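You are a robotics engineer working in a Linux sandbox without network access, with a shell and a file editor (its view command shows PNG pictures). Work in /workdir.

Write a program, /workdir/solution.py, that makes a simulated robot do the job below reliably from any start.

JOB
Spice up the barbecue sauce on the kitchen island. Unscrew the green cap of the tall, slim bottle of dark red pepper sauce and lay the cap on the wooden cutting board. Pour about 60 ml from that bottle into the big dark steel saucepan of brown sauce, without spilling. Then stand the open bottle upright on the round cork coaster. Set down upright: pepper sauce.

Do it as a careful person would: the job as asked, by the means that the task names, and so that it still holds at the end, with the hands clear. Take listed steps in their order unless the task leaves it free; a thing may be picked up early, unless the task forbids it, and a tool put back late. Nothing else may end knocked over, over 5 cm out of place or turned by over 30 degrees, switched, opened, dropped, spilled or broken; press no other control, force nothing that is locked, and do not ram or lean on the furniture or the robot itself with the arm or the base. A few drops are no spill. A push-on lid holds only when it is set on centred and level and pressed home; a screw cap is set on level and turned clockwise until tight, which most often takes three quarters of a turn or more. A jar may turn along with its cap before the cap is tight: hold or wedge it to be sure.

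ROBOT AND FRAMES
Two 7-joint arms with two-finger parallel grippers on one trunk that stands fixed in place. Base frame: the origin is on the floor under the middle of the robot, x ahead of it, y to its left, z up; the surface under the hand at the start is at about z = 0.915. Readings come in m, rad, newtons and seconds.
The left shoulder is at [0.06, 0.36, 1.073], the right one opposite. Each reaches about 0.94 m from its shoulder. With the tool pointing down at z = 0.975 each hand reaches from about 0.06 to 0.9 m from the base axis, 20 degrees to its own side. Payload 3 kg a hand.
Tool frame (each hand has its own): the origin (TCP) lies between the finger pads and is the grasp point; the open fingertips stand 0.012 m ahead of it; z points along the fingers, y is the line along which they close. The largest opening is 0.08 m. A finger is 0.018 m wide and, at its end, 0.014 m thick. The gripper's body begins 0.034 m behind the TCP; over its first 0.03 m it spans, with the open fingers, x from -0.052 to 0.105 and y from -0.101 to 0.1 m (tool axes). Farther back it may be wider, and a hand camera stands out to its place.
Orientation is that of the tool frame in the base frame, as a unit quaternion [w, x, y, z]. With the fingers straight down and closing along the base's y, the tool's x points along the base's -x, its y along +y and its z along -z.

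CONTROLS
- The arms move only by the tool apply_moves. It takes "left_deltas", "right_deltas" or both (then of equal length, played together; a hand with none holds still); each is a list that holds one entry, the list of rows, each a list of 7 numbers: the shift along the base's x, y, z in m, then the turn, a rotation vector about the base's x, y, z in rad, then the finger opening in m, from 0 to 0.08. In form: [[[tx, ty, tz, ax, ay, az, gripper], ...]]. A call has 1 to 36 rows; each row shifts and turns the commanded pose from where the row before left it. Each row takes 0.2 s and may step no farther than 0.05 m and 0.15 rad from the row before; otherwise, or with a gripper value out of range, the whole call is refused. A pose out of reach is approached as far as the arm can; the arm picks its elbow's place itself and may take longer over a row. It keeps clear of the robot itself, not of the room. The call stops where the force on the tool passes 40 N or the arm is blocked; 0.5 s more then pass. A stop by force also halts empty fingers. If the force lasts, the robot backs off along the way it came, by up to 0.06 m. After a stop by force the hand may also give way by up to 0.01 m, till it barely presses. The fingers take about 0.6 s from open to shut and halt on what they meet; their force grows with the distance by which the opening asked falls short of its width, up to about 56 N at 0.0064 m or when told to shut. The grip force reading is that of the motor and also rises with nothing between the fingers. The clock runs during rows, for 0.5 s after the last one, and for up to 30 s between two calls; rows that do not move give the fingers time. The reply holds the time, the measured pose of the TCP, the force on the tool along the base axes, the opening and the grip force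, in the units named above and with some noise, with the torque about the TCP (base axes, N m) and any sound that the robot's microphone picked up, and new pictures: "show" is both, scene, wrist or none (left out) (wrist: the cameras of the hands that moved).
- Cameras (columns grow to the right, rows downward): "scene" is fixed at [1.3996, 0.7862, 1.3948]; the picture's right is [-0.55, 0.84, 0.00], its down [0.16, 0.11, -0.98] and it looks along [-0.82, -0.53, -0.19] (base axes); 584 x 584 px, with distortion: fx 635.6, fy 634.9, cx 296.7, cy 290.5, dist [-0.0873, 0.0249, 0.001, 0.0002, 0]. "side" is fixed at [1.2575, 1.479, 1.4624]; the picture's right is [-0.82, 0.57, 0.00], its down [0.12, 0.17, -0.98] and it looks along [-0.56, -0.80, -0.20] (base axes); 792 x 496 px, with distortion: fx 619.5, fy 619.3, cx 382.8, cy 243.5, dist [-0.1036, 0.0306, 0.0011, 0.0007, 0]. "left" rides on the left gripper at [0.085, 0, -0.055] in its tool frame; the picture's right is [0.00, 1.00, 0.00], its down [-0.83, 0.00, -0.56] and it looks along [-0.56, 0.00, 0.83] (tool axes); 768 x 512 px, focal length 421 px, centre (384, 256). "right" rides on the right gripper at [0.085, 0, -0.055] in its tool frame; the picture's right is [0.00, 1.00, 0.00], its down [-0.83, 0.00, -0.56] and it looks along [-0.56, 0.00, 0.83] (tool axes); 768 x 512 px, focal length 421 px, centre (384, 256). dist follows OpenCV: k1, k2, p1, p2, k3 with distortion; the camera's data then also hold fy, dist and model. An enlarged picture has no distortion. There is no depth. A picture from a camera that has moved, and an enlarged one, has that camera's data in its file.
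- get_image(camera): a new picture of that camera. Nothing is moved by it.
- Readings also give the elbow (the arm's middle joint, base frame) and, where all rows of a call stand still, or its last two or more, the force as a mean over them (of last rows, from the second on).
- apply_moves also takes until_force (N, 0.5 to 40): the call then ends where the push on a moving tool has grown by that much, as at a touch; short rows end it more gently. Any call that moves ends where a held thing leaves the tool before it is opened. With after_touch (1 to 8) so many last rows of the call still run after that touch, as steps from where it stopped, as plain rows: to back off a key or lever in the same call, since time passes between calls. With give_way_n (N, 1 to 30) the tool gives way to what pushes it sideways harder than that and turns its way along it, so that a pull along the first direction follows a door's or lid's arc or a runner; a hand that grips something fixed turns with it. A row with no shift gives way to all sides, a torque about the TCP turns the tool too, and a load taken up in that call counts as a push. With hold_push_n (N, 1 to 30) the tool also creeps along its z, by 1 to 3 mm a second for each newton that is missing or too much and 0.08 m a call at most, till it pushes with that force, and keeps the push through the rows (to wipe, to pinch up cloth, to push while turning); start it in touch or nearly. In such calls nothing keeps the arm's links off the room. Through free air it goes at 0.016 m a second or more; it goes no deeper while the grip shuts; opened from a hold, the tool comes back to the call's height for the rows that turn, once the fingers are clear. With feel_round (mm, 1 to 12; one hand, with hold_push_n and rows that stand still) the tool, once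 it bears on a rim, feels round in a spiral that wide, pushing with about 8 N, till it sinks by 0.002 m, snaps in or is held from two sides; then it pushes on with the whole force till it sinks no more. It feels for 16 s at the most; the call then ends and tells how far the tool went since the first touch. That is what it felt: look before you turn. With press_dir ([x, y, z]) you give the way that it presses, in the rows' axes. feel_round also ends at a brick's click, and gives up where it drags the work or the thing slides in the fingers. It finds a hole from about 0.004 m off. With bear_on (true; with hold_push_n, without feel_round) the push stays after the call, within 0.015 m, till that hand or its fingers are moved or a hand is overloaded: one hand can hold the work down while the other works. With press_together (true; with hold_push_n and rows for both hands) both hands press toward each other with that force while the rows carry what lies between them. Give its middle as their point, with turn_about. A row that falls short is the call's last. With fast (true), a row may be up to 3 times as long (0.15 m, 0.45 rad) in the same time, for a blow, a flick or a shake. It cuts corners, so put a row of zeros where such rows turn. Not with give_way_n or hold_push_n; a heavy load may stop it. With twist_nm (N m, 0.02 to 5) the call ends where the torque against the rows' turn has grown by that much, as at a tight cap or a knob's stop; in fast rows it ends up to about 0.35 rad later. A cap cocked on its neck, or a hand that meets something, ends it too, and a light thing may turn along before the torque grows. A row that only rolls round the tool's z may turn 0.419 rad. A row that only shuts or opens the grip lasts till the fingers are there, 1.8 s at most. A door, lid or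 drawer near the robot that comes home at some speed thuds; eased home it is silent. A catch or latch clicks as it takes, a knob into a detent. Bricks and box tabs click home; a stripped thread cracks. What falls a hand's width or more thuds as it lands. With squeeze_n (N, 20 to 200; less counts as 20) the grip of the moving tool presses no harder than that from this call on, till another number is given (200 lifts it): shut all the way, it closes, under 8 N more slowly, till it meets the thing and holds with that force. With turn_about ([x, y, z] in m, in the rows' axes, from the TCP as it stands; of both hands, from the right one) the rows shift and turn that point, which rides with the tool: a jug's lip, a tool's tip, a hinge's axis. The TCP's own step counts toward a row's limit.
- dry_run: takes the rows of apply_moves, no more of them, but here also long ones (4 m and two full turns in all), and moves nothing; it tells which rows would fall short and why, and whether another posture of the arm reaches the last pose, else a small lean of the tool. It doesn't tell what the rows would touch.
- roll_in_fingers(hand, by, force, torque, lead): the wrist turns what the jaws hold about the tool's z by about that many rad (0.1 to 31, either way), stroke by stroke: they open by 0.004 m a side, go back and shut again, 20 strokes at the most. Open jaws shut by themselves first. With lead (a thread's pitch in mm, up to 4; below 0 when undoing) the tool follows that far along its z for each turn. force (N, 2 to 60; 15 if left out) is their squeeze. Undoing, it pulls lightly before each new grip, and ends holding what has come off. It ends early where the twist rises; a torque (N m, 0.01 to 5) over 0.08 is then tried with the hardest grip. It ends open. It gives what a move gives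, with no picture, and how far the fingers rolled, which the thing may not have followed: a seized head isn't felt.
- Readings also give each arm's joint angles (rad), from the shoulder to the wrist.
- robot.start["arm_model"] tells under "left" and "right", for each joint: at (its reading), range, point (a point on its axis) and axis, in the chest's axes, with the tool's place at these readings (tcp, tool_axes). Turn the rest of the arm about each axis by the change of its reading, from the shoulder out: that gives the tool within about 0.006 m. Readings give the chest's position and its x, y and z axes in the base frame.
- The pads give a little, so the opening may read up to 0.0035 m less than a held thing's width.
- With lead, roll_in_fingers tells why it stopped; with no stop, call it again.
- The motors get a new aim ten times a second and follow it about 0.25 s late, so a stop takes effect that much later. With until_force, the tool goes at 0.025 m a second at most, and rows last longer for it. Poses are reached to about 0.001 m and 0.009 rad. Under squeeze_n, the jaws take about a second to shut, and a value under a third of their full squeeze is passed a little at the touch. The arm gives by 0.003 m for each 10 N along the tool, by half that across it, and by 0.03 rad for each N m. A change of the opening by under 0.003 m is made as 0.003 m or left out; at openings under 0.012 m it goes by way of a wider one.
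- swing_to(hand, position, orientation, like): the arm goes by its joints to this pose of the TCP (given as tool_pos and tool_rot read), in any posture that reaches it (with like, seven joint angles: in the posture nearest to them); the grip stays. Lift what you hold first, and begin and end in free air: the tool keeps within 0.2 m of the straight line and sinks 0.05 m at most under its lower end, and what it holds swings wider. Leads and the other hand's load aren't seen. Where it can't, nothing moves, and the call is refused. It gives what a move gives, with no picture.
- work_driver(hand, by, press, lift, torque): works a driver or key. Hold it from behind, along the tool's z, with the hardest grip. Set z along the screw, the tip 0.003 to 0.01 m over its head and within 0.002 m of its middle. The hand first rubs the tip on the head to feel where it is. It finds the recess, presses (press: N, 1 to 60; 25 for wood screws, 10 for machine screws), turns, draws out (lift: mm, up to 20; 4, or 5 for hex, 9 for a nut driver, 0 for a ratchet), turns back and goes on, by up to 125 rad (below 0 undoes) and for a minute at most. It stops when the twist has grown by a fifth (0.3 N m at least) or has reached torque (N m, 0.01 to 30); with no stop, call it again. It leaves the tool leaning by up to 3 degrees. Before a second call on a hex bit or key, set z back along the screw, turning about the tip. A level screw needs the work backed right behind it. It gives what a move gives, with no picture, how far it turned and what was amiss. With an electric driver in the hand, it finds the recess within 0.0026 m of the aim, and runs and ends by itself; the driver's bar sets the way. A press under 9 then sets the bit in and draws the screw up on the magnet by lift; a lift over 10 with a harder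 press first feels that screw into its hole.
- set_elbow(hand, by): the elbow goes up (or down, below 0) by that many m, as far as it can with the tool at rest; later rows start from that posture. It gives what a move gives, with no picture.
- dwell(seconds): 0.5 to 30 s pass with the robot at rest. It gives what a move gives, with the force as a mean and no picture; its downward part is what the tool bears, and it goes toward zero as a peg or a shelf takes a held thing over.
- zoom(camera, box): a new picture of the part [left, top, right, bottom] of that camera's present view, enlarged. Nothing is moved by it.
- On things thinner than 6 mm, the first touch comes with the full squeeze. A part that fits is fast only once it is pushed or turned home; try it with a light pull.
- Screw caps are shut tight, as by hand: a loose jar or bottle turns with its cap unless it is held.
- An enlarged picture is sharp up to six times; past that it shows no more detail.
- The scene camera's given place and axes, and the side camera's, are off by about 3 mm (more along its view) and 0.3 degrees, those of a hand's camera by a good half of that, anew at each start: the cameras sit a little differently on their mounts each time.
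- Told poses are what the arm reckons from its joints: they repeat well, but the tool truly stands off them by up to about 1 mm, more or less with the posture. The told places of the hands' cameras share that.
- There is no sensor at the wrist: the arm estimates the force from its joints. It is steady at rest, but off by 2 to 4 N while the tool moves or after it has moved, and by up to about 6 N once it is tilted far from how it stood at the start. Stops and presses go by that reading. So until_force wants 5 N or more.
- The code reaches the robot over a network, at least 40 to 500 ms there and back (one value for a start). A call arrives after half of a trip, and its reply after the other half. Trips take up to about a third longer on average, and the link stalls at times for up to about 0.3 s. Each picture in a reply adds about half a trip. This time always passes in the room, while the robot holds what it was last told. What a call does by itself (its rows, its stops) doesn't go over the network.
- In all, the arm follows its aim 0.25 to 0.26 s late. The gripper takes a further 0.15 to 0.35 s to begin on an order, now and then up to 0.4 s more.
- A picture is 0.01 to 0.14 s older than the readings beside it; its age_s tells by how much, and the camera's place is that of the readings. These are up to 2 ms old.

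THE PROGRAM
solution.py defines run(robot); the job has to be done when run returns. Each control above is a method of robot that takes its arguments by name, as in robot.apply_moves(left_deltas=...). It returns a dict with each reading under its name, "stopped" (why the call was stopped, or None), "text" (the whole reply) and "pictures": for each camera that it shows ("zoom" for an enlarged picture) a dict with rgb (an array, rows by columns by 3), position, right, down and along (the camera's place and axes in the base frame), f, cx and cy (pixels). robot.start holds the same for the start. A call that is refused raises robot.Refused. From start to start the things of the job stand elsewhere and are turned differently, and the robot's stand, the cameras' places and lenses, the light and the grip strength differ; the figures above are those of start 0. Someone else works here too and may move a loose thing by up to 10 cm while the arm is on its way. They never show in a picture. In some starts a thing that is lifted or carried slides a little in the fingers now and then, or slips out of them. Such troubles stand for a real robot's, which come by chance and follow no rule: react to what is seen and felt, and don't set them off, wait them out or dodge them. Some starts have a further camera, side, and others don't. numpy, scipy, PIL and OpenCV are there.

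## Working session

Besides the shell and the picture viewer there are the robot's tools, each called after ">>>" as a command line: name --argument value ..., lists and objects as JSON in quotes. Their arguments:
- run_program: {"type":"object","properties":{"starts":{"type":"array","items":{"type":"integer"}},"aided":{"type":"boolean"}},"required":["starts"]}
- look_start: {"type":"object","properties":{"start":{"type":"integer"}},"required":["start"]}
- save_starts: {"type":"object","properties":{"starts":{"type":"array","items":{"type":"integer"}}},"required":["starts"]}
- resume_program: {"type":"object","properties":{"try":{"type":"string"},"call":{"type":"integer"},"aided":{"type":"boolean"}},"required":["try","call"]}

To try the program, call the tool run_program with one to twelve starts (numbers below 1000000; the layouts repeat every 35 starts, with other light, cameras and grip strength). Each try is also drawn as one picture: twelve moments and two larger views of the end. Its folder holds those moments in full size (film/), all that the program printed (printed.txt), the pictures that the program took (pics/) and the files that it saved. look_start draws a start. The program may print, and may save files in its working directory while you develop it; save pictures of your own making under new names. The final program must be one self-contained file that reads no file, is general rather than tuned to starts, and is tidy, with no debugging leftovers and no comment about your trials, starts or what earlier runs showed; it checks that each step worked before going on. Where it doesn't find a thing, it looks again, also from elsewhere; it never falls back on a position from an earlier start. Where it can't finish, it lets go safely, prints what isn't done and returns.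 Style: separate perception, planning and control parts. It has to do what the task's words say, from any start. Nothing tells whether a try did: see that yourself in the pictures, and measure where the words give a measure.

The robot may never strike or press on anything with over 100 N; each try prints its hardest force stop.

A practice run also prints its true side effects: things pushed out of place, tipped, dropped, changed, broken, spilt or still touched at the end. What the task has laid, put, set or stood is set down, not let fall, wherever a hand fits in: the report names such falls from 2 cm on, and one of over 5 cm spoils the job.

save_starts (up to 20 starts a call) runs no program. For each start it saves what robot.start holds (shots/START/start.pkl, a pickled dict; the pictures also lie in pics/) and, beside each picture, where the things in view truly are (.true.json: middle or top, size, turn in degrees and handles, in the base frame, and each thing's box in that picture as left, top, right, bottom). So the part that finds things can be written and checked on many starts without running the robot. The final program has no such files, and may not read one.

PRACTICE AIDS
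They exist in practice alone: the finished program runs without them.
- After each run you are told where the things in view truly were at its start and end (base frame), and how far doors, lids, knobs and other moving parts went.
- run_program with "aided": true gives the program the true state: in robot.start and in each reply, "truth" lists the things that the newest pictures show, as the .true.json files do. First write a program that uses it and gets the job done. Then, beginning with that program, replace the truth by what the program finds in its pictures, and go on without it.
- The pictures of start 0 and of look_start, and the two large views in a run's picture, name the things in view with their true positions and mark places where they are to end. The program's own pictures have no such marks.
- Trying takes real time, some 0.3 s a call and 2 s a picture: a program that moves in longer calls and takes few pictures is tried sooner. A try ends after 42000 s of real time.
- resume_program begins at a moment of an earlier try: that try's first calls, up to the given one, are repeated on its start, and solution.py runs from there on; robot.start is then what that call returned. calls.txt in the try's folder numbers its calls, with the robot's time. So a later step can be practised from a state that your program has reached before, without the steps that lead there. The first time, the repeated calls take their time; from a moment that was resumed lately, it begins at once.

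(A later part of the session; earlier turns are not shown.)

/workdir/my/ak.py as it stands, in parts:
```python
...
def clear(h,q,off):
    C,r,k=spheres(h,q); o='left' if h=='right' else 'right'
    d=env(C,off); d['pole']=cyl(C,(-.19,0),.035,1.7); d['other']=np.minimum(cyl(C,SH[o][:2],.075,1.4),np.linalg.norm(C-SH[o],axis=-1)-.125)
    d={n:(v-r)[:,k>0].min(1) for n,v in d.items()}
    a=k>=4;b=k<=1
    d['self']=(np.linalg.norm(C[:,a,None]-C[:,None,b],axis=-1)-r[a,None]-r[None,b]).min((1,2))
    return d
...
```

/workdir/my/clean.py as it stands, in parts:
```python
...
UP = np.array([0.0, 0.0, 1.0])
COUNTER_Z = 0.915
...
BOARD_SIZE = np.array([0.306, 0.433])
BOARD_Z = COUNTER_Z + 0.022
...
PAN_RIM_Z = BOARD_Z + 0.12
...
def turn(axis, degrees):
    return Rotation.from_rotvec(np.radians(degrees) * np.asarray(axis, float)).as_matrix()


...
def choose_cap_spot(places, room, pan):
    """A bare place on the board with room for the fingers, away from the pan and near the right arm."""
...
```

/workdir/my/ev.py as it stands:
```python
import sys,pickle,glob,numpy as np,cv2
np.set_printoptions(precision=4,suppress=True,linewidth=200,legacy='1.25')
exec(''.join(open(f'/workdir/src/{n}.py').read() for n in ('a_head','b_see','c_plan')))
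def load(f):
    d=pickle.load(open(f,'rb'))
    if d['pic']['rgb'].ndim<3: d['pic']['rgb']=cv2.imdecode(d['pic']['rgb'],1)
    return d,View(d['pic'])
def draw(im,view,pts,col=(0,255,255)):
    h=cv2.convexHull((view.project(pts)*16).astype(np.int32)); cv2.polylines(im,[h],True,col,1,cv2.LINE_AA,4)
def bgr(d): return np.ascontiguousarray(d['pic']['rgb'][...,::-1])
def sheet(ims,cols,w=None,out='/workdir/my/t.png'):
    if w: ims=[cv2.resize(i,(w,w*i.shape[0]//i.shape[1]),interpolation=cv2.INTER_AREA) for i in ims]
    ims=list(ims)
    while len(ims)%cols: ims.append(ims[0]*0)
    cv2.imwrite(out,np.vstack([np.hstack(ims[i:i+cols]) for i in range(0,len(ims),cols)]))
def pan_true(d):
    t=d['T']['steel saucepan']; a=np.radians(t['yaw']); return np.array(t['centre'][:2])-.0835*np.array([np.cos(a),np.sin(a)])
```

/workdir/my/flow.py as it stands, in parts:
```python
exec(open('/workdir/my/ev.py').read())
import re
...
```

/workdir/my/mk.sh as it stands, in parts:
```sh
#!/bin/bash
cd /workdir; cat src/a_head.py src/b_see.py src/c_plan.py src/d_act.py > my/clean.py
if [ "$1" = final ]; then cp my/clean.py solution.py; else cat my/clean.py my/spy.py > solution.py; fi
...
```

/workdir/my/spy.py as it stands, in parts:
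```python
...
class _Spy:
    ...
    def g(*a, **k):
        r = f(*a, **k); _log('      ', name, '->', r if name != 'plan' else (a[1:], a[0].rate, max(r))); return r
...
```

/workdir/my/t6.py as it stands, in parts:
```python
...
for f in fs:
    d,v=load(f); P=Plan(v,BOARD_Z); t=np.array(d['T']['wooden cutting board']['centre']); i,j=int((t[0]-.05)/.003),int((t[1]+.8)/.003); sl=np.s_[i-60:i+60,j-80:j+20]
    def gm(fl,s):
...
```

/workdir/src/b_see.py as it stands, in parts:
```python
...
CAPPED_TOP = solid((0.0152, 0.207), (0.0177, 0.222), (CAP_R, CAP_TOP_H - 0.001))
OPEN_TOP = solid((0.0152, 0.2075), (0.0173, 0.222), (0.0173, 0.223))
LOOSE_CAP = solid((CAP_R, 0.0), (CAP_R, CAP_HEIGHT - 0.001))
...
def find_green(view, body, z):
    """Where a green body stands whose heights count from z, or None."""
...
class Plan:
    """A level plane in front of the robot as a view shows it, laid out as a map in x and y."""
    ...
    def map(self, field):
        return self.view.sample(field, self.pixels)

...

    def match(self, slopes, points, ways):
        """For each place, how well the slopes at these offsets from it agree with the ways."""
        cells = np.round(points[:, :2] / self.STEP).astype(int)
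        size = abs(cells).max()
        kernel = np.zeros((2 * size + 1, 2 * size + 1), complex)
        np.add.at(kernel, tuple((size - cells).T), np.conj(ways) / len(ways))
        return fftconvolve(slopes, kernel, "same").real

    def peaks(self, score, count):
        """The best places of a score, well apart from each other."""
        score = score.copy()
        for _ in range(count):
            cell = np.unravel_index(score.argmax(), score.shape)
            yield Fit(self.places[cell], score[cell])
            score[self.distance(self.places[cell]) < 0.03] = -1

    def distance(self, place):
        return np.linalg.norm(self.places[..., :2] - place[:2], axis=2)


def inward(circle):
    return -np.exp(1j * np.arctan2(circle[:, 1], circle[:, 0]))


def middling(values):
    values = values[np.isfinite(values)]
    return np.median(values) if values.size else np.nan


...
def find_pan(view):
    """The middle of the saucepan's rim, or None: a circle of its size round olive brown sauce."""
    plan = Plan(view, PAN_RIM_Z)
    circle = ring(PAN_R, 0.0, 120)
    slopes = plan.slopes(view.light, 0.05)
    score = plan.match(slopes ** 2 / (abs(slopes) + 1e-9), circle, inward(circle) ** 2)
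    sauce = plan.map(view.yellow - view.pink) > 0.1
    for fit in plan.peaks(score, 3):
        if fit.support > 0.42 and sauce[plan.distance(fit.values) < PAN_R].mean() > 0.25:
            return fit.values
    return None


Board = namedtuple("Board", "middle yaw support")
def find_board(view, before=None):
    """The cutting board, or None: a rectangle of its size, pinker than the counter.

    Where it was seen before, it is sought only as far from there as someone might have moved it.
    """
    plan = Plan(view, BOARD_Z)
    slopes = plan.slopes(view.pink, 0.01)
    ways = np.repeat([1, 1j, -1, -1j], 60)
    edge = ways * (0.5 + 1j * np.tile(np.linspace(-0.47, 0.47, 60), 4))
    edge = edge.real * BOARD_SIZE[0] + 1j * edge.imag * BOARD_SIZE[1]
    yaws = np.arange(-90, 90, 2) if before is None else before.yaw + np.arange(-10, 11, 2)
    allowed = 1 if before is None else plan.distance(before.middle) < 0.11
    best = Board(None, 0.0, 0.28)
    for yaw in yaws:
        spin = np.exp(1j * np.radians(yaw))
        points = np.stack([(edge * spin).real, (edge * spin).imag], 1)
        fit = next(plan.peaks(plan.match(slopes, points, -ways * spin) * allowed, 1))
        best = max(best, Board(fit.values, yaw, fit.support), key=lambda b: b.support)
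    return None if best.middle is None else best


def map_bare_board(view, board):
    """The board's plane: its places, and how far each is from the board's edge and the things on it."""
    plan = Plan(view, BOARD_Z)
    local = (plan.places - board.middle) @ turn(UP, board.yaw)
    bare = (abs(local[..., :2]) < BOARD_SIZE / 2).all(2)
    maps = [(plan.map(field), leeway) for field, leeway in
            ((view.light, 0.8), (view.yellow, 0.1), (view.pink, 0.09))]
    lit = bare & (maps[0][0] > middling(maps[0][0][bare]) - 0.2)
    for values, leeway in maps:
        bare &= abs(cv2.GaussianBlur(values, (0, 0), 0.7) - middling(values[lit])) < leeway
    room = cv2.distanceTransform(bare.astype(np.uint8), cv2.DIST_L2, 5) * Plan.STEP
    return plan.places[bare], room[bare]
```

View /workdir/my/t.png

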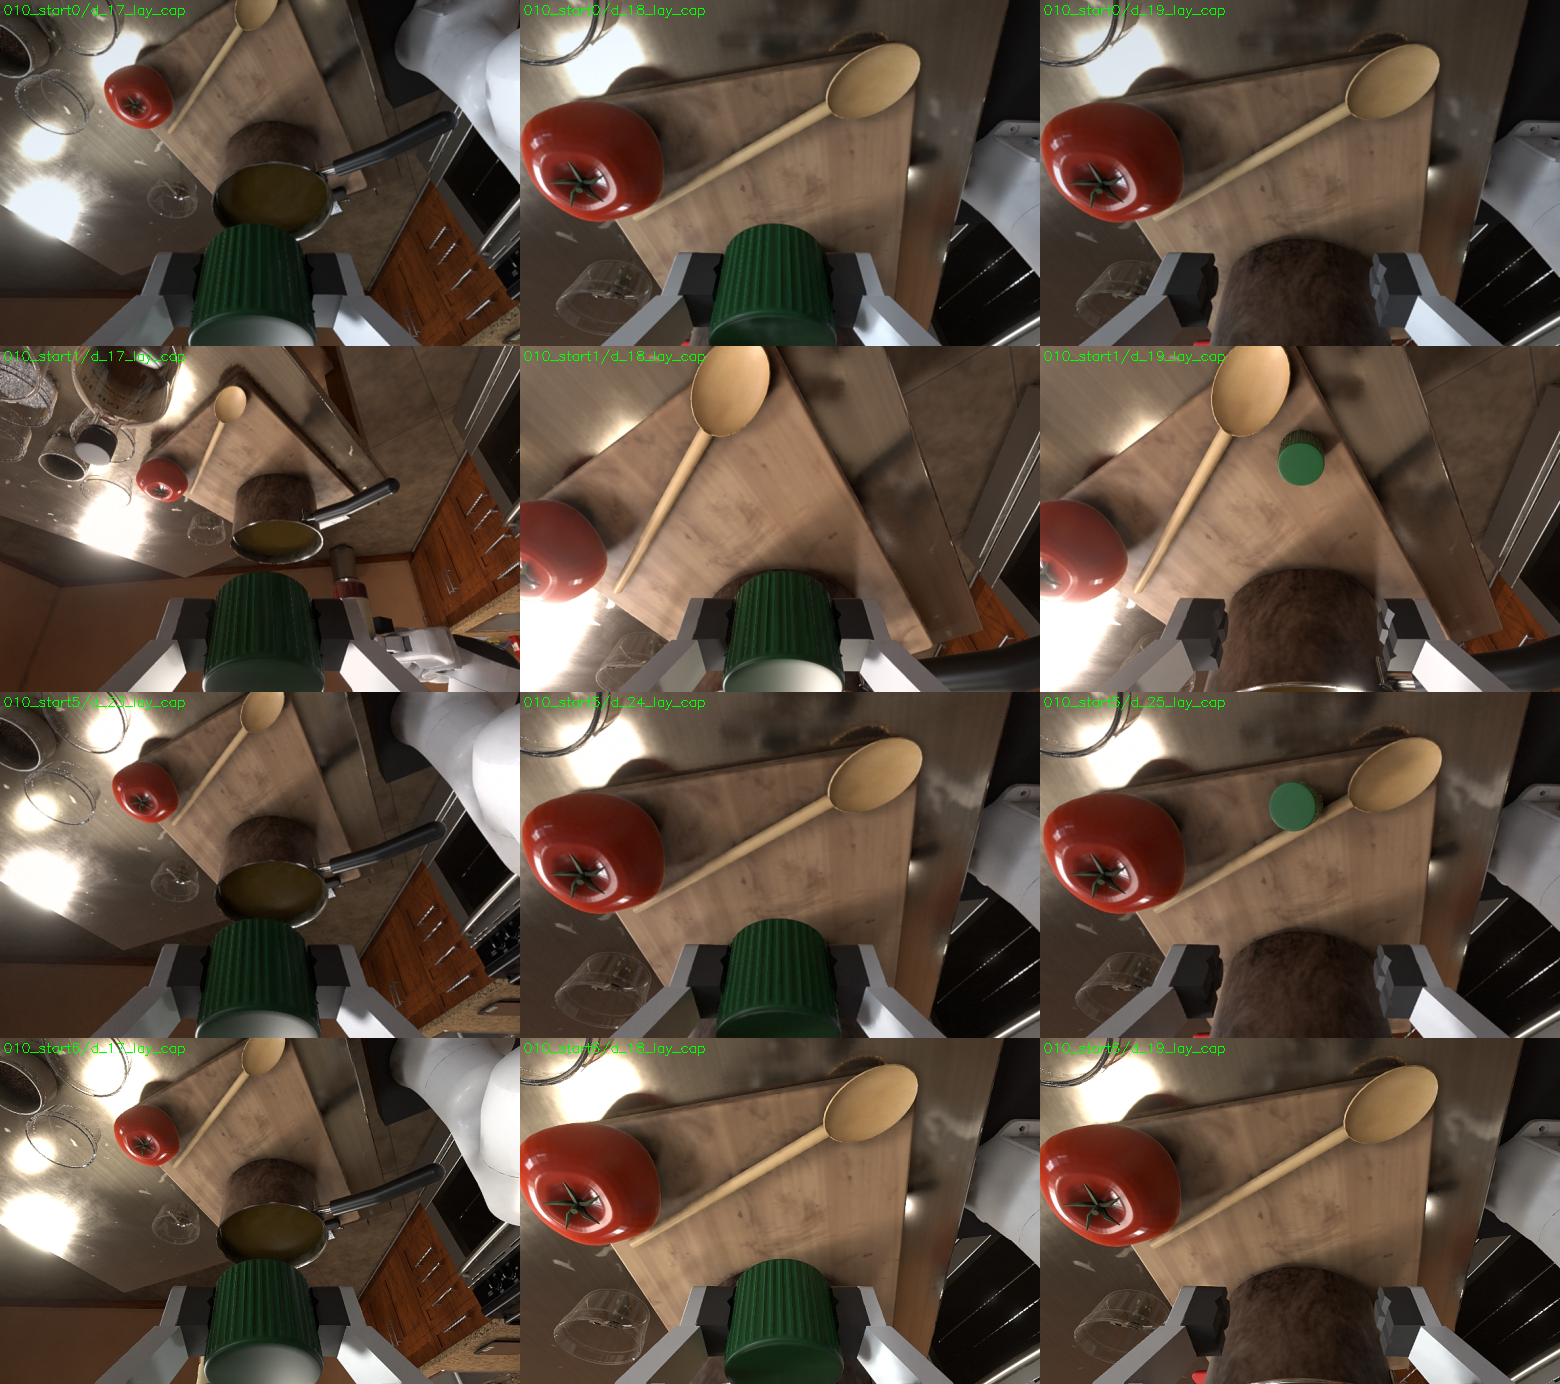

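```bash
cd /workdir && cat > my/t7.py <<'E'
exec(open('/workdir/my/ev.py').read())
def find_board2(view,before=None,wl=0.5):
    plan = Plan(view, BOARD_Z)
    slopes = plan.slopes(view.pink, 0.01)
    sl = plan.slopes(view.light, 0.04); sl = sl**2/(abs(sl)+1e-9)
    ways = np.repeat([1, 1j, -1, -1j], 60)
    edge = ways * (0.5 + 1j * np.tile(np.linspace(-0.47, 0.47, 60), 4))
    edge = edge.real * BOARD_SIZE[0] + 1j * edge.imag * BOARD_SIZE[1]
    yaws = np.arange(-90, 90, 2) if before is None else before.yaw + np.arange(-10, 11, 2)
    allowed = 1 if before is None else plan.distance(before.middle) < 0.11
    best = Board(None, 0.0, 0.0)
    for yaw in yaws:
        spin = np.exp(1j * np.radians(yaw))
        points = np.stack([(edge * spin).real, (edge * spin).imag], 1)
        sc=plan.match(slopes, points, -ways * spin)*(1-wl)+wl*plan.match(sl,points,(ways*spin)**2)
        fit = next(plan.peaks(sc * allowed, 1))
        best = max(best, Board(fit.values, yaw, fit.support), key=lambda b: b.support)
    return best
for f in sorted(glob.glob('runs/010*/d_*lay_cap*')+glob.glob('runs/010*/d_0[12]*')):
    d,v=load(f); t=d['T']['wooden cutting board']; c=np.array(t['centre'])
    out=[]
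    for wl in (0,.35,.6,1):
        b=find_board2(v,Board(c+[.03,-.04,0],0,0),wl); out.append('%s %3d %.2f'%(np.round((b.middle-c)[:2]*1e3),b.yaw,b.support))
    print(f[5:],t['yaw'],' | '.join(out))
E
python my/t7.py
```

```text
010_start0/d_01_survey.pkl 90.0 [-4. -1.]   0 0.53 | [-7. -1.]   0 0.48 | [-7. -1.]   0 0.47 | [-7. -7.]   0 0.45
010_start0/d_02_survey.pkl 90.0 [-4. -1.]   0 0.57 | [-1. -1.]   0 0.53 | [-1. -1.]   0 0.51 | [-1. -1.]   0 0.48
010_start0/d_17_lay_cap.pkl 90.0 [ -1. -10.]   0 0.31 | [ 2. -4.]  -2 0.28 | [ 2. -7.]   0 0.32 | [ 2. -4.]   0 0.39
010_start0/d_18_lay_cap.pkl 90.0 [ -4. -13.]   2 0.23 | [ -4. -10.]   2 0.22 | [ 2. -7.]   0 0.24 | [ 5. -7.]   0 0.42
010_start0/d_19_lay_cap.pkl 90.0 [ 62. -13.]   0 0.26 | [-52. -13.]   0 0.23 | [ 2. -4.]   0 0.26 | [ 5. -7.]   0 0.40
010_start1/d_01_survey.pkl 90.0 [-14.   0.]   0 0.37 | [-14.   0.]   0 0.34 | [-14.   0.]   0 0.33 | [ -2. -12.]  -2 0.39
010_start1/d_02_survey.pkl 90.0 [-5.  0.]   0 0.49 | [-5.  0.]   0 0.47 | [-2.  0.]   0 0.46 | [ -2. -12.]  -2 0.49
010_start1/d_17_lay_cap.pkl 90.0 [-17. -33.]   0 0.40 | [-17. -27.]   0 0.39 | [-17. -27.]   0 0.39 | [-5.  0.]   0 0.49
010_start1/d_18_lay_cap.pkl 90.0 [-11.   6.]   2 0.19 | [-8.  3.]   2 0.19 | [-8.  3.]   2 0.20 | [-2.  0.]   0 0.32
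010_start1/d_19_lay_cap.pkl 90.0 [-11.   3.]   2 0.25 | [-8.  3.]   2 0.21 | [-2.  0.]   0 0.19 | [-2.  0.]   0 0.27
010_start2/d_01_survey.pkl 90.0 [-4.  5.]   0 0.53 | [-1.  5.]   0 0.49 | [-1.  5.]   0 0.47 | [-1.  2.]   0 0.46
010_start2/d_02_survey.pkl 90.0 [-1.  5.]   0 0.57 | [-1.  5.]   0 0.54 | [-1.  5.]   0 0.51 | [-1.  5.]   0 0.48
010_start2/d_17_lay_cap.pkl 90.0 [-1. 11.]   0 0.27 | [-1. 11.]   0 0.28 | [2. 2.]   0 0.31 | [2. 2.]   0 0.42
010_start2/d_18_lay_cap.pkl 90.0 [-7.  8.]   2 0.16 | [-7.  5.]   2 0.17 | [-1. -1.]  -2 0.19 | [2. 2.]   0 0.32
010_start2/d_19_lay_cap.pkl 90.0 [-7.  5.]   4 0.26 | [-7.  2.]   2 0.23 | [-7.  2.]   2 0.21 | [2. 2.]   0 0.28
010_start4/d_01_survey.pkl 90.0 [-4.  2.]   0 0.51 | [-7.  2.]   0 0.49 | [-7.  2.]   0 0.47 | [-7.  2.]   0 0.45
010_start4/d_02_survey.pkl 90.0 [-4.  2.]   0 0.57 | [-4.  2.]   0 0.52 | [-4.  2.]   0 0.49 | [ -1. -10.]  -2 0.44
010_start5/d_01_survey.pkl 90.0 [-7.  3.]   0 0.48 | [-10.   3.]   0 0.46 | [-10.   3.]   0 0.45 | [-10.   3.]   0 0.43
010_start5/d_02_survey.pkl 90.0 [-4.  3.]   0 0.56 | [-1.  3.]   0 0.51 | [-7.  3.]   0 0.48 | [-7.  3.]   0 0.46
010_start5/d_23_lay_cap.pkl 90.0 [-4. -9.]   0 0.29 | [-1. -9.]   0 0.29 | [-1. -9.]   0 0.31 | [ 2. -3.]   0 0.42
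010_start5/d_24_lay_cap.pkl 90.0 [-25.  -6.]  10 0.22 | [-4. -9.]   2 0.21 | [ 2. -9.]   0 0.23 | [ 2. -3.]   0 0.42
010_start5/d_25_lay_cap.pkl 90.0 [53. -6.]   2 0.24 | [53. -6.]   2 0.23 | [ 2. -9.]   0 0.26 | [ 2. -3.]   0 0.38
010_start6/d_01_survey.pkl 90.0 [-4.  3.]   0 0.48 | [-1.  3.]   0 0.47 | [-1.  3.]   0 0.46 | [-1.  0.]   0 0.47
010_start6/d_02_survey.pkl 90.0 [-1.  3.]   0 0.57 | [-1.  0.]   0 0.55 | [-1.  0.]   0 0.54 | [-1.  0.]   0 0.52
010_start6/d_17_lay_cap.pkl 90.0 [-7. -9.]   2 0.27 | [-1. -9.]   0 0.28 | [-1. -3.]   0 0.32 | [-1. -3.]   0 0.41
010_start6/d_18_lay_cap.pkl 90.0 [-52.  -9.]  -4 0.18 | [-55.  -9.]  -2 0.19 | [-4. -3.]   0 0.22 | [-52.  -3.]   0 0.34
010_start6/d_19_lay_cap.pkl 90.0 [50. -9.]   0 0.30 | [-1. -9.]   0 0.26 | [-1. -3.]   0 0.31 | [-1. -3.]   0 0.41
```

```bash
cd /workdir && python - <<'E'
s=open('src/b_see.py').read()
a=s.index('    def match(self, slopes'); 
s=s.replace('''    def match(self, slopes, points, ways):''','''    def lines(self, field, soft):
        """The slopes with their angles doubled, so that a rise and a fall count alike."""
        slopes = self.slopes(field, soft)
        return slopes ** 2 / (abs(slopes) + 1e-9)

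    def match(self, slopes, points, ways):''')
s=s.replace('''    slopes = plan.slopes(view.light, 0.05)
    score = plan.match(slopes ** 2 / (abs(slopes) + 1e-9), circle, inward(circle) ** 2)
''','''    score = plan.match(plan.lines(view.light, 0.05), circle, inward(circle) ** 2)
''')
s=s.replace('''    slopes = plan.slopes(view.pink, 0.01)
''','''    slopes, lines = plan.slopes(view.pink, 0.01), plan.lines(view.light, 0.04)
''')
s=s.replace('''        fit = next(plan.peaks(plan.match(slopes, points, -ways * spin) * allowed, 1))
''','''        score = 0.25 * plan.match(slopes, points, -ways * spin) + 0.75 * plan.match(lines, points, (ways * spin) ** 2)
        fit = next(plan.peaks(score * allowed, 1))
''')
a=s.index('def map_bare_board')
s=s[:a]+'''def map_bare_board(view, board):
    """The bare places of the board, and how far each is from its edge and from the things on it."""
    plan = Plan(view, BOARD_Z)
    local = (plan.places - board.middle) @ turn(UP, board.yaw)
    bare = (abs(local[..., :2]) < BOARD_SIZE / 2).all(2)
    light, yellow, pink = (cv2.GaussianBlur(plan.map(field), (0, 0), 0.6)
                           for field in (view.light, view.yellow, view.pink))
    lit = bare & (light > middling(light[bare]) - 0.2)
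    for values, leeway in ((light, 0.8), (yellow, 0.15), (pink, 0.15)):
        bare &= abs(values - middling(values[lit])) < leeway
    bare &= np.hypot(np.hypot(*np.gradient(light)) / 0.1, np.hypot(*np.gradient(yellow)) / 0.045) < 1
    room = cv2.distanceTransform(bare.astype(np.uint8), cv2.DIST_L2, 5) * Plan.STEP
    return plan.places[bare], room[bare]
'''
open('src/b_see.py','w').write(s)
E
cat > my/t8.py <<'E'
exec(open('/workdir/my/ev.py').read())
ims=[]
for f in sorted(glob.glob(sys.argv[1])):
    d,v=load(f); t=d['T']['wooden cutting board']; c=np.array(t['centre']); c[2]=BOARD_Z
    b=Board(c,0,1); pl,room=map_bare_board(v,b); pan=np.append(pan_true(d),PAN_RIM_Z)
    s=choose_cap_spot(pl,room,pan)
    plan=Plan(v,BOARD_Z); im=np.nan_to_num(plan.map(v.colour))[...,::-1].astype(np.uint8).copy()
    m=np.zeros(im.shape[:2],bool); ij=np.round((pl[:,:2]-[.05,-.8])/.003).astype(int); m[ij[:,0],ij[:,1]]=1
    im[~m]=im[~m]*.6+[90,0,0]
    if s is not None:
        i=np.round((s[:2]-[.05,-.8])/.003).astype(int); cv2.circle(im,(int(i[1]),int(i[0])),6,(0,255,0),1)
        print(f[5:],np.round((s-c)[:2],3),room[np.linalg.norm(pl-s,axis=1).argmin()].round(3))
    else: print(f[5:],None)
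    i=np.round((c[:2]-[.05,-.8])/.003).astype(int); ims.append(cv2.resize(im[i[0]-58:i[0]+58,i[1]-80:i[1]+80],None,fx=2,fy=2))
sheet(ims,5)
E
python my/t8.py 'runs/010*/d_*lay_cap*'
```

```text
010_start0/d_17_lay_cap.pkl [-0.112 -0.136] 0.036
010_start0/d_18_lay_cap.pkl [-0.112 -0.133] 0.036
010_start0/d_19_lay_cap.pkl [-0.112 -0.133] 0.036
010_start1/d_17_lay_cap.pkl [-0.113 -0.132] 0.036
010_start1/d_18_lay_cap.pkl [-0.113 -0.132] 0.036
010_start1/d_19_lay_cap.pkl [-0.068 -0.138] 0.025
010_start2/d_17_lay_cap.pkl [-0.112 -0.133] 0.036
010_start2/d_18_lay_cap.pkl [-0.112 -0.133] 0.036
010_start2/d_19_lay_cap.pkl [ 0.002 -0.187] 0.026
010_start5/d_23_lay_cap.pkl [-0.112 -0.132] 0.036
010_start5/d_24_lay_cap.pkl [-0.112 -0.129] 0.036
010_start5/d_25_lay_cap.pkl [-0.112 -0.132] 0.036
010_start6/d_17_lay_cap.pkl [-0.112 -0.132] 0.036
010_start6/d_18_lay_cap.pkl [-0.112 -0.132] 0.036
010_start6/d_19_lay_cap.pkl [-0.112 -0.132] 0.036
```

View /workdir/my/t.png

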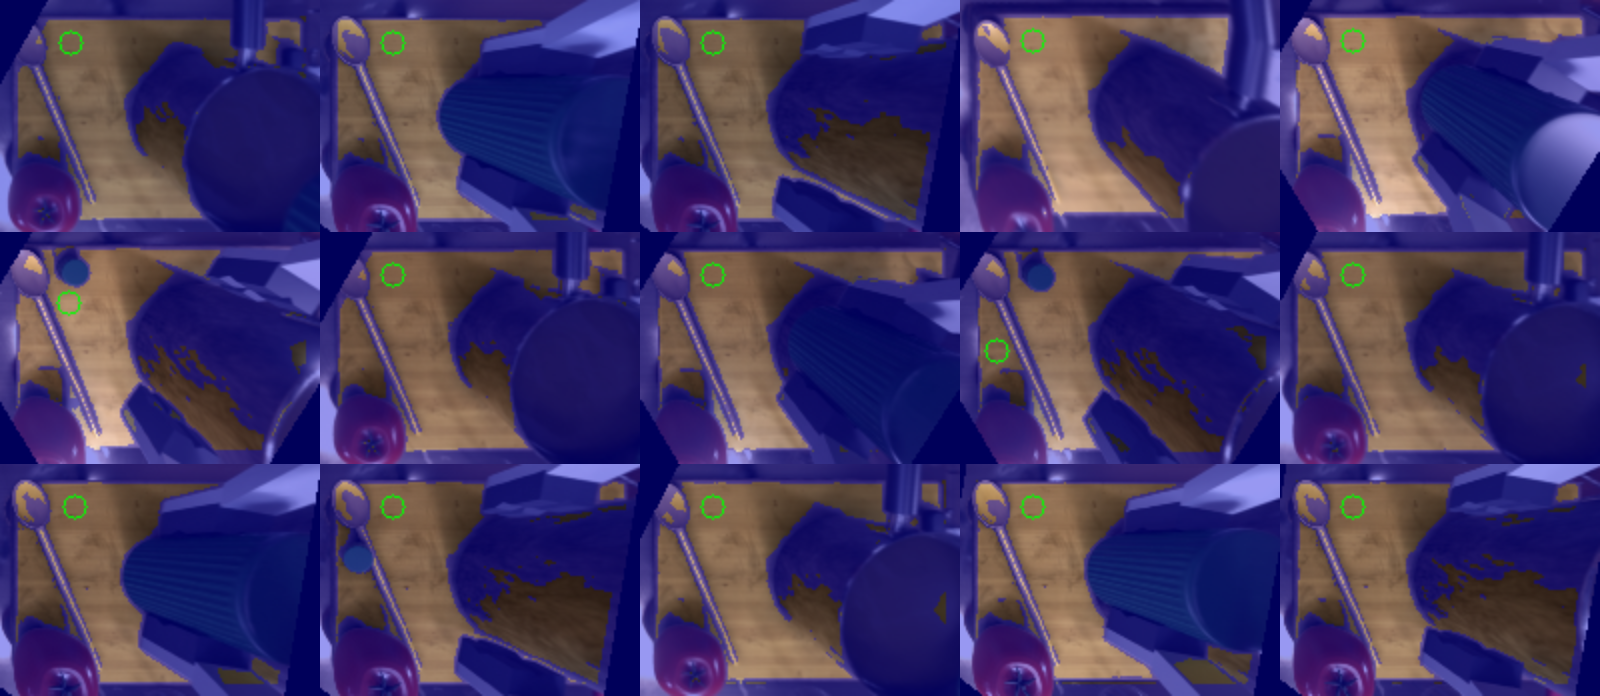

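```bash
cd /workdir && cat > my/t9.py <<'E'
exec(open('/workdir/my/ev.py').read())
import re
_f=fit_outlines; sup=[]
def fit_outlines(*a,**k):
    r=_f(*a,**k); sup.append(round(float(r.support),2)); return r
for f in sorted(sum([glob.glob(p) for p in sys.argv[1:]],[])):
    d,v=load(f); b=d['T'].get('pepper sauce bottle'); sup.clear()
    if d['cam']!='right' or b is None: continue
    foot=np.array(b['centre'])-[0,0,.1262]; tcp=d['pose']['right'][0]
    if 'lay_cap' in f:
        if d['width']['right']<.04: continue
        r=find_green(v,LOOSE_CAP,BOARD_Z); foot=np.array(d['T']['cap']['centre'])-[0,0,.015]
    elif 'lift' in f or 'survey' in f: r=find_green(v,CAPPED_TOP,COUNTER_Z)
    else: r=find_green(v,OPEN_TOP,foot[2])
    print(f[5:],'w %.3f'%d['width']['right'],'up %.3f'%(tcp[2]-foot[2]),None if r is None else np.round((r-foot)*1e3,1),sup)
E
python my/t9.py 'runs/010*/d_*lift*' 'runs/010*/d_*pass_to_right*' 'runs/010*/d_*stand*' 'runs/010*/d_*lay*' | grep -v "w 0.03[0-9]"
```

```text
010_start0/d_05_lift_bottle.pkl w 0.080 up 0.485 [-2.5 -1.7  0.2] [0.99]
010_start0/d_06_lift_bottle.pkl w 0.080 up 0.336 [-0.5 -2.   0.2] [0.9]
010_start0/d_07_lift_bottle.pkl w 0.080 up 0.281 [-0.2 -2.2  0.2] [0.52]
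010_start0/d_08_lift_bottle.pkl w 0.080 up 0.240 [ 0.5 -2.3  0.2] [0.53]
010_start0/d_19_lay_cap.pkl w 0.055 up 0.192 None []
010_start1/d_05_lift_bottle.pkl w 0.080 up 0.486 [1.5 1.1 0.2] [0.84]
010_start1/d_06_lift_bottle.pkl w 0.080 up 0.336 [0.  2.  0.1] [0.81]
010_start1/d_07_lift_bottle.pkl w 0.080 up 0.282 [0.6 1.8 0.2] [0.87]
010_start1/d_08_lift_bottle.pkl w 0.080 up 0.240 [1.  2.  0.2] [0.74]
010_start1/d_19_lay_cap.pkl w 0.055 up 0.171 [-2.6  0.2 -0. ] [0.53]
010_start1/d_28_pass_to_right.pkl w 0.080 up 0.286 [-1.2  1.7 -0. ] [0.81, 0.2]
010_start1/d_29_pass_to_right.pkl w 0.080 up 0.271 [-0.2  1.7 -0.1] [0.69, 0.0]
010_start1/d_30_pass_to_right.pkl w 0.029 up 0.237 [-0.1  2.1 -0.1] [0.57]
010_start1/d_31_pass_to_right.pkl w 0.029 up 0.237 [ 0.3  2.6 -0.1] [0.47]
010_start1/d_32_pass_to_right.pkl w 0.029 up 0.237 [-0.6  2.8 -0.1] [0.49]
010_start1/d_33_stand_bottle.pkl w 0.029 up 0.236 None [0.43, 0.19]
010_start1/d_34_stand_bottle.pkl w 0.029 up 0.237 [ 0.9  2.  -0. ] [0.52]
010_start1/d_35_stand_bottle.pkl w 0.029 up 0.236 [ 0.   2.1 -0. ] [0.46]
010_start1/d_36_stand_bottle.pkl w 0.029 up 0.237 None [0.41]
010_start1/d_37_stand_bottle.pkl w 0.080 up 0.355 [ 0.5  1.6 -0. ] [0.98, 0.23]
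010_start2/d_05_lift_bottle.pkl w 0.080 up 0.485 [ 0.7 -0.2  0.2] [0.98]
010_start2/d_06_lift_bottle.pkl w 0.080 up 0.337 [1.9 0.2 0.2] [0.93]
010_start2/d_07_lift_bottle.pkl w 0.080 up 0.281 [2.2 0.1 0.2] [0.72]
010_start2/d_08_lift_bottle.pkl w 0.080 up 0.240 None [0.38]
010_start2/d_19_lay_cap.pkl w 0.055 up 0.170 [ 0.2  0.8 -0. ] [0.53]
010_start2/d_26_pass_to_right.pkl w 0.080 up 0.293 [ 1.4  0.4 -0. ] [0.77]
010_start4/d_05_lift_bottle.pkl w 0.080 up 0.486 [-0.6 -2.2  0.2] [0.78]
010_start4/d_06_lift_bottle.pkl w 0.080 up 0.336 [ 0.5 -2.1  0.1] [0.62]
010_start4/d_07_lift_bottle.pkl w 0.080 up 0.282 None [0.41]
010_start4/d_08_lift_bottle.pkl w 0.080 up 0.486 [-1.  -1.3  0.2] [0.9]
010_start4/d_09_lift_bottle.pkl w 0.080 up 0.337 [ 0.3 -2.1  0.1] [0.64]
010_start4/d_10_lift_bottle.pkl w 0.080 up 0.282 None [0.43]
010_start4/d_11_lift_bottle.pkl w 0.080 up 0.486 [-0.7 -1.9  0.2] [0.79]
010_start4/d_12_lift_bottle.pkl w 0.080 up 0.337 [-0.  -2.7  0.2] [0.64]
010_start4/d_13_lift_bottle.pkl w 0.080 up 0.282 None [0.43]
010_start4/d_14_lift_bottle.pkl w 0.080 up 0.487 [-0.6 -1.7  0.2] [0.82]
010_start4/d_15_lift_bottle.pkl w 0.080 up 0.337 [ 0.3 -2.4  0.1] [0.66]
010_start4/d_16_lift_bottle.pkl w 0.080 up 0.282 None [0.43]
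010_start4/d_17_lift_bottle.pkl w 0.080 up 0.487 [-0.2 -1.9  0.2] [0.77]
010_start4/d_18_lift_bottle.pkl w 0.080 up 0.337 [ 0.1 -2.8  0.1] [0.64]
010_start4/d_19_lift_bottle.pkl w 0.080 up 0.283 None [0.44]
010_start5/d_05_lift_bottle.pkl w 0.080 up 0.486 [-1.2  1.9  0.2] [0.98]
010_start5/d_06_lift_bottle.pkl w 0.080 up 0.337 [0.  0.3 0.2] [0.93]
010_start5/d_07_lift_bottle.pkl w 0.080 up 0.281 None [0.37]
010_start5/d_08_lift_bottle.pkl w 0.080 up 0.486 [-1.1  1.9  0.2] [0.96]
010_start5/d_09_lift_bottle.pkl w 0.080 up 0.336 [0.2 0.  0.2] [0.92]
010_start5/d_10_lift_bottle.pkl w 0.080 up 0.281 None [0.39]
010_start5/d_11_lift_bottle.pkl w 0.080 up 0.485 [-0.6  1.4  0.2] [0.93]
010_start5/d_12_lift_bottle.pkl w 0.080 up 0.337 [0.1 0.3 0.2] [0.92]
010_start5/d_13_lift_bottle.pkl w 0.080 up 0.282 [ 1.4 -0.1  0.3] [0.51]
010_start5/d_14_lift_bottle.pkl w 0.080 up 0.241 None [0.38]
010_start5/d_25_lay_cap.pkl w 0.055 up 0.165 [ 2.7 -2.  -5. ] [0.48]
010_start5/d_32_pass_to_right.pkl w 0.080 up 0.292 [-0.1 -0.8  0. ] [0.86]
010_start5/d_33_pass_to_right.pkl w 0.080 up 0.277 [ 0.1 -0.5  0. ] [0.62]
010_start5/d_34_pass_to_right.pkl w 0.029 up 0.242 [ 1.1 -0.4  0.1] [0.54]
010_start5/d_35_pass_to_right.pkl w 0.029 up 0.241 [ 0.7 -0.6  0.1] [0.56]
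010_start5/d_36_pass_to_right.pkl w 0.029 up 0.242 None [0.0]
010_start5/d_37_stand_bottle.pkl w 0.029 up 0.241 [ 0.3 -0.5  0. ] [0.61]
010_start5/d_38_stand_bottle.pkl w 0.029 up 0.241 [ 0.3 -0.6  0.1] [0.72]
010_start5/d_39_stand_bottle.pkl w 0.029 up 0.242 [ 1.8 -1.5  0.1] [0.61]
010_start5/d_40_stand_bottle.pkl w 0.029 up 0.241 [ 0.1 -0.6  0. ] [0.64]
010_start5/d_41_stand_bottle.pkl w 0.080 up 0.356 [-0.2  0.8  0. ] [0.94]
010_start6/d_05_lift_bottle.pkl w 0.080 up 0.485 [-1.2  0.8  0.2] [0.73]
010_start6/d_06_lift_bottle.pkl w 0.080 up 0.336 [0.  1.5 0.1] [0.66]
010_start6/d_07_lift_bottle.pkl w 0.080 up 0.281 [-0.1  1.4  0.1] [0.51]
010_start6/d_08_lift_bottle.pkl w 0.080 up 0.240 [-0.1  1.4  0.1] [0.77]
010_start6/d_19_lay_cap.pkl w 0.055 up 0.192 None []
```

```bash
cd /workdir && cat > my/t10.py <<'E'
exec(open('/workdir/my/ev.py').read())
ims=[]
for f,body in [('010_start4/d_07_lift_bottle',CAPPED_TOP),('010_start5/d_07_lift_bottle',CAPPED_TOP),('010_start2/d_08_lift_bottle',CAPPED_TOP),('010_start2/d_26_pass_to_right',OPEN_TOP),('010_start5/d_36_pass_to_right',OPEN_TOP),('010_start1/d_33_stand_bottle',OPEN_TOP)]:
    d,v=load('runs/'+f+'.pkl'); foot=np.array(d['T']['pepper sauce bottle']['centre'])-[0,0,.1262]
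    im=bgr(d); im=np.clip(im*1.5,0,255).astype(np.uint8); draw(im,v,foot+body); g=cv2.cvtColor((v.green*255).astype(np.uint8),cv2.COLOR_GRAY2BGR); draw(g,v,foot+body,(0,0,255))
    ims+= [im[112:512,184:584],g[112:512,184:584]]
sheet(ims,4)
E
python my/t10.py; tail -5 runs/010_start2/log.txt
```

```text
#66  137.3 pass_to_right apply r p[0.3795, -0.0513, 1.4506] q[0.23, -0.06, 0.5, 1.09, 0.04, 2.1, 0.74] F[-0.9, -0.1, 1.3] w0.0797 g0.1 
!!! MOVED empty ramekin [0.676, 0.065, 0.941] [0.532, -0.004, 0.941]
#67  143.1 pass_to_right apply l p[0.3818, -0.0491, 1.268] q[0.7, -0.29, -0.15, 2.31, 1.63, 1.37, 1.11] F[-2.4, -0.3, -3.5] w0.0572 g52.8 
   #68 pic26 right pass_to_right bottle [0.381, -0.052, 1.283] tilt 0 inhand [ -2.  -1. 167.] cap [ 54. 216. 498.] t0
       find_green -> None
```

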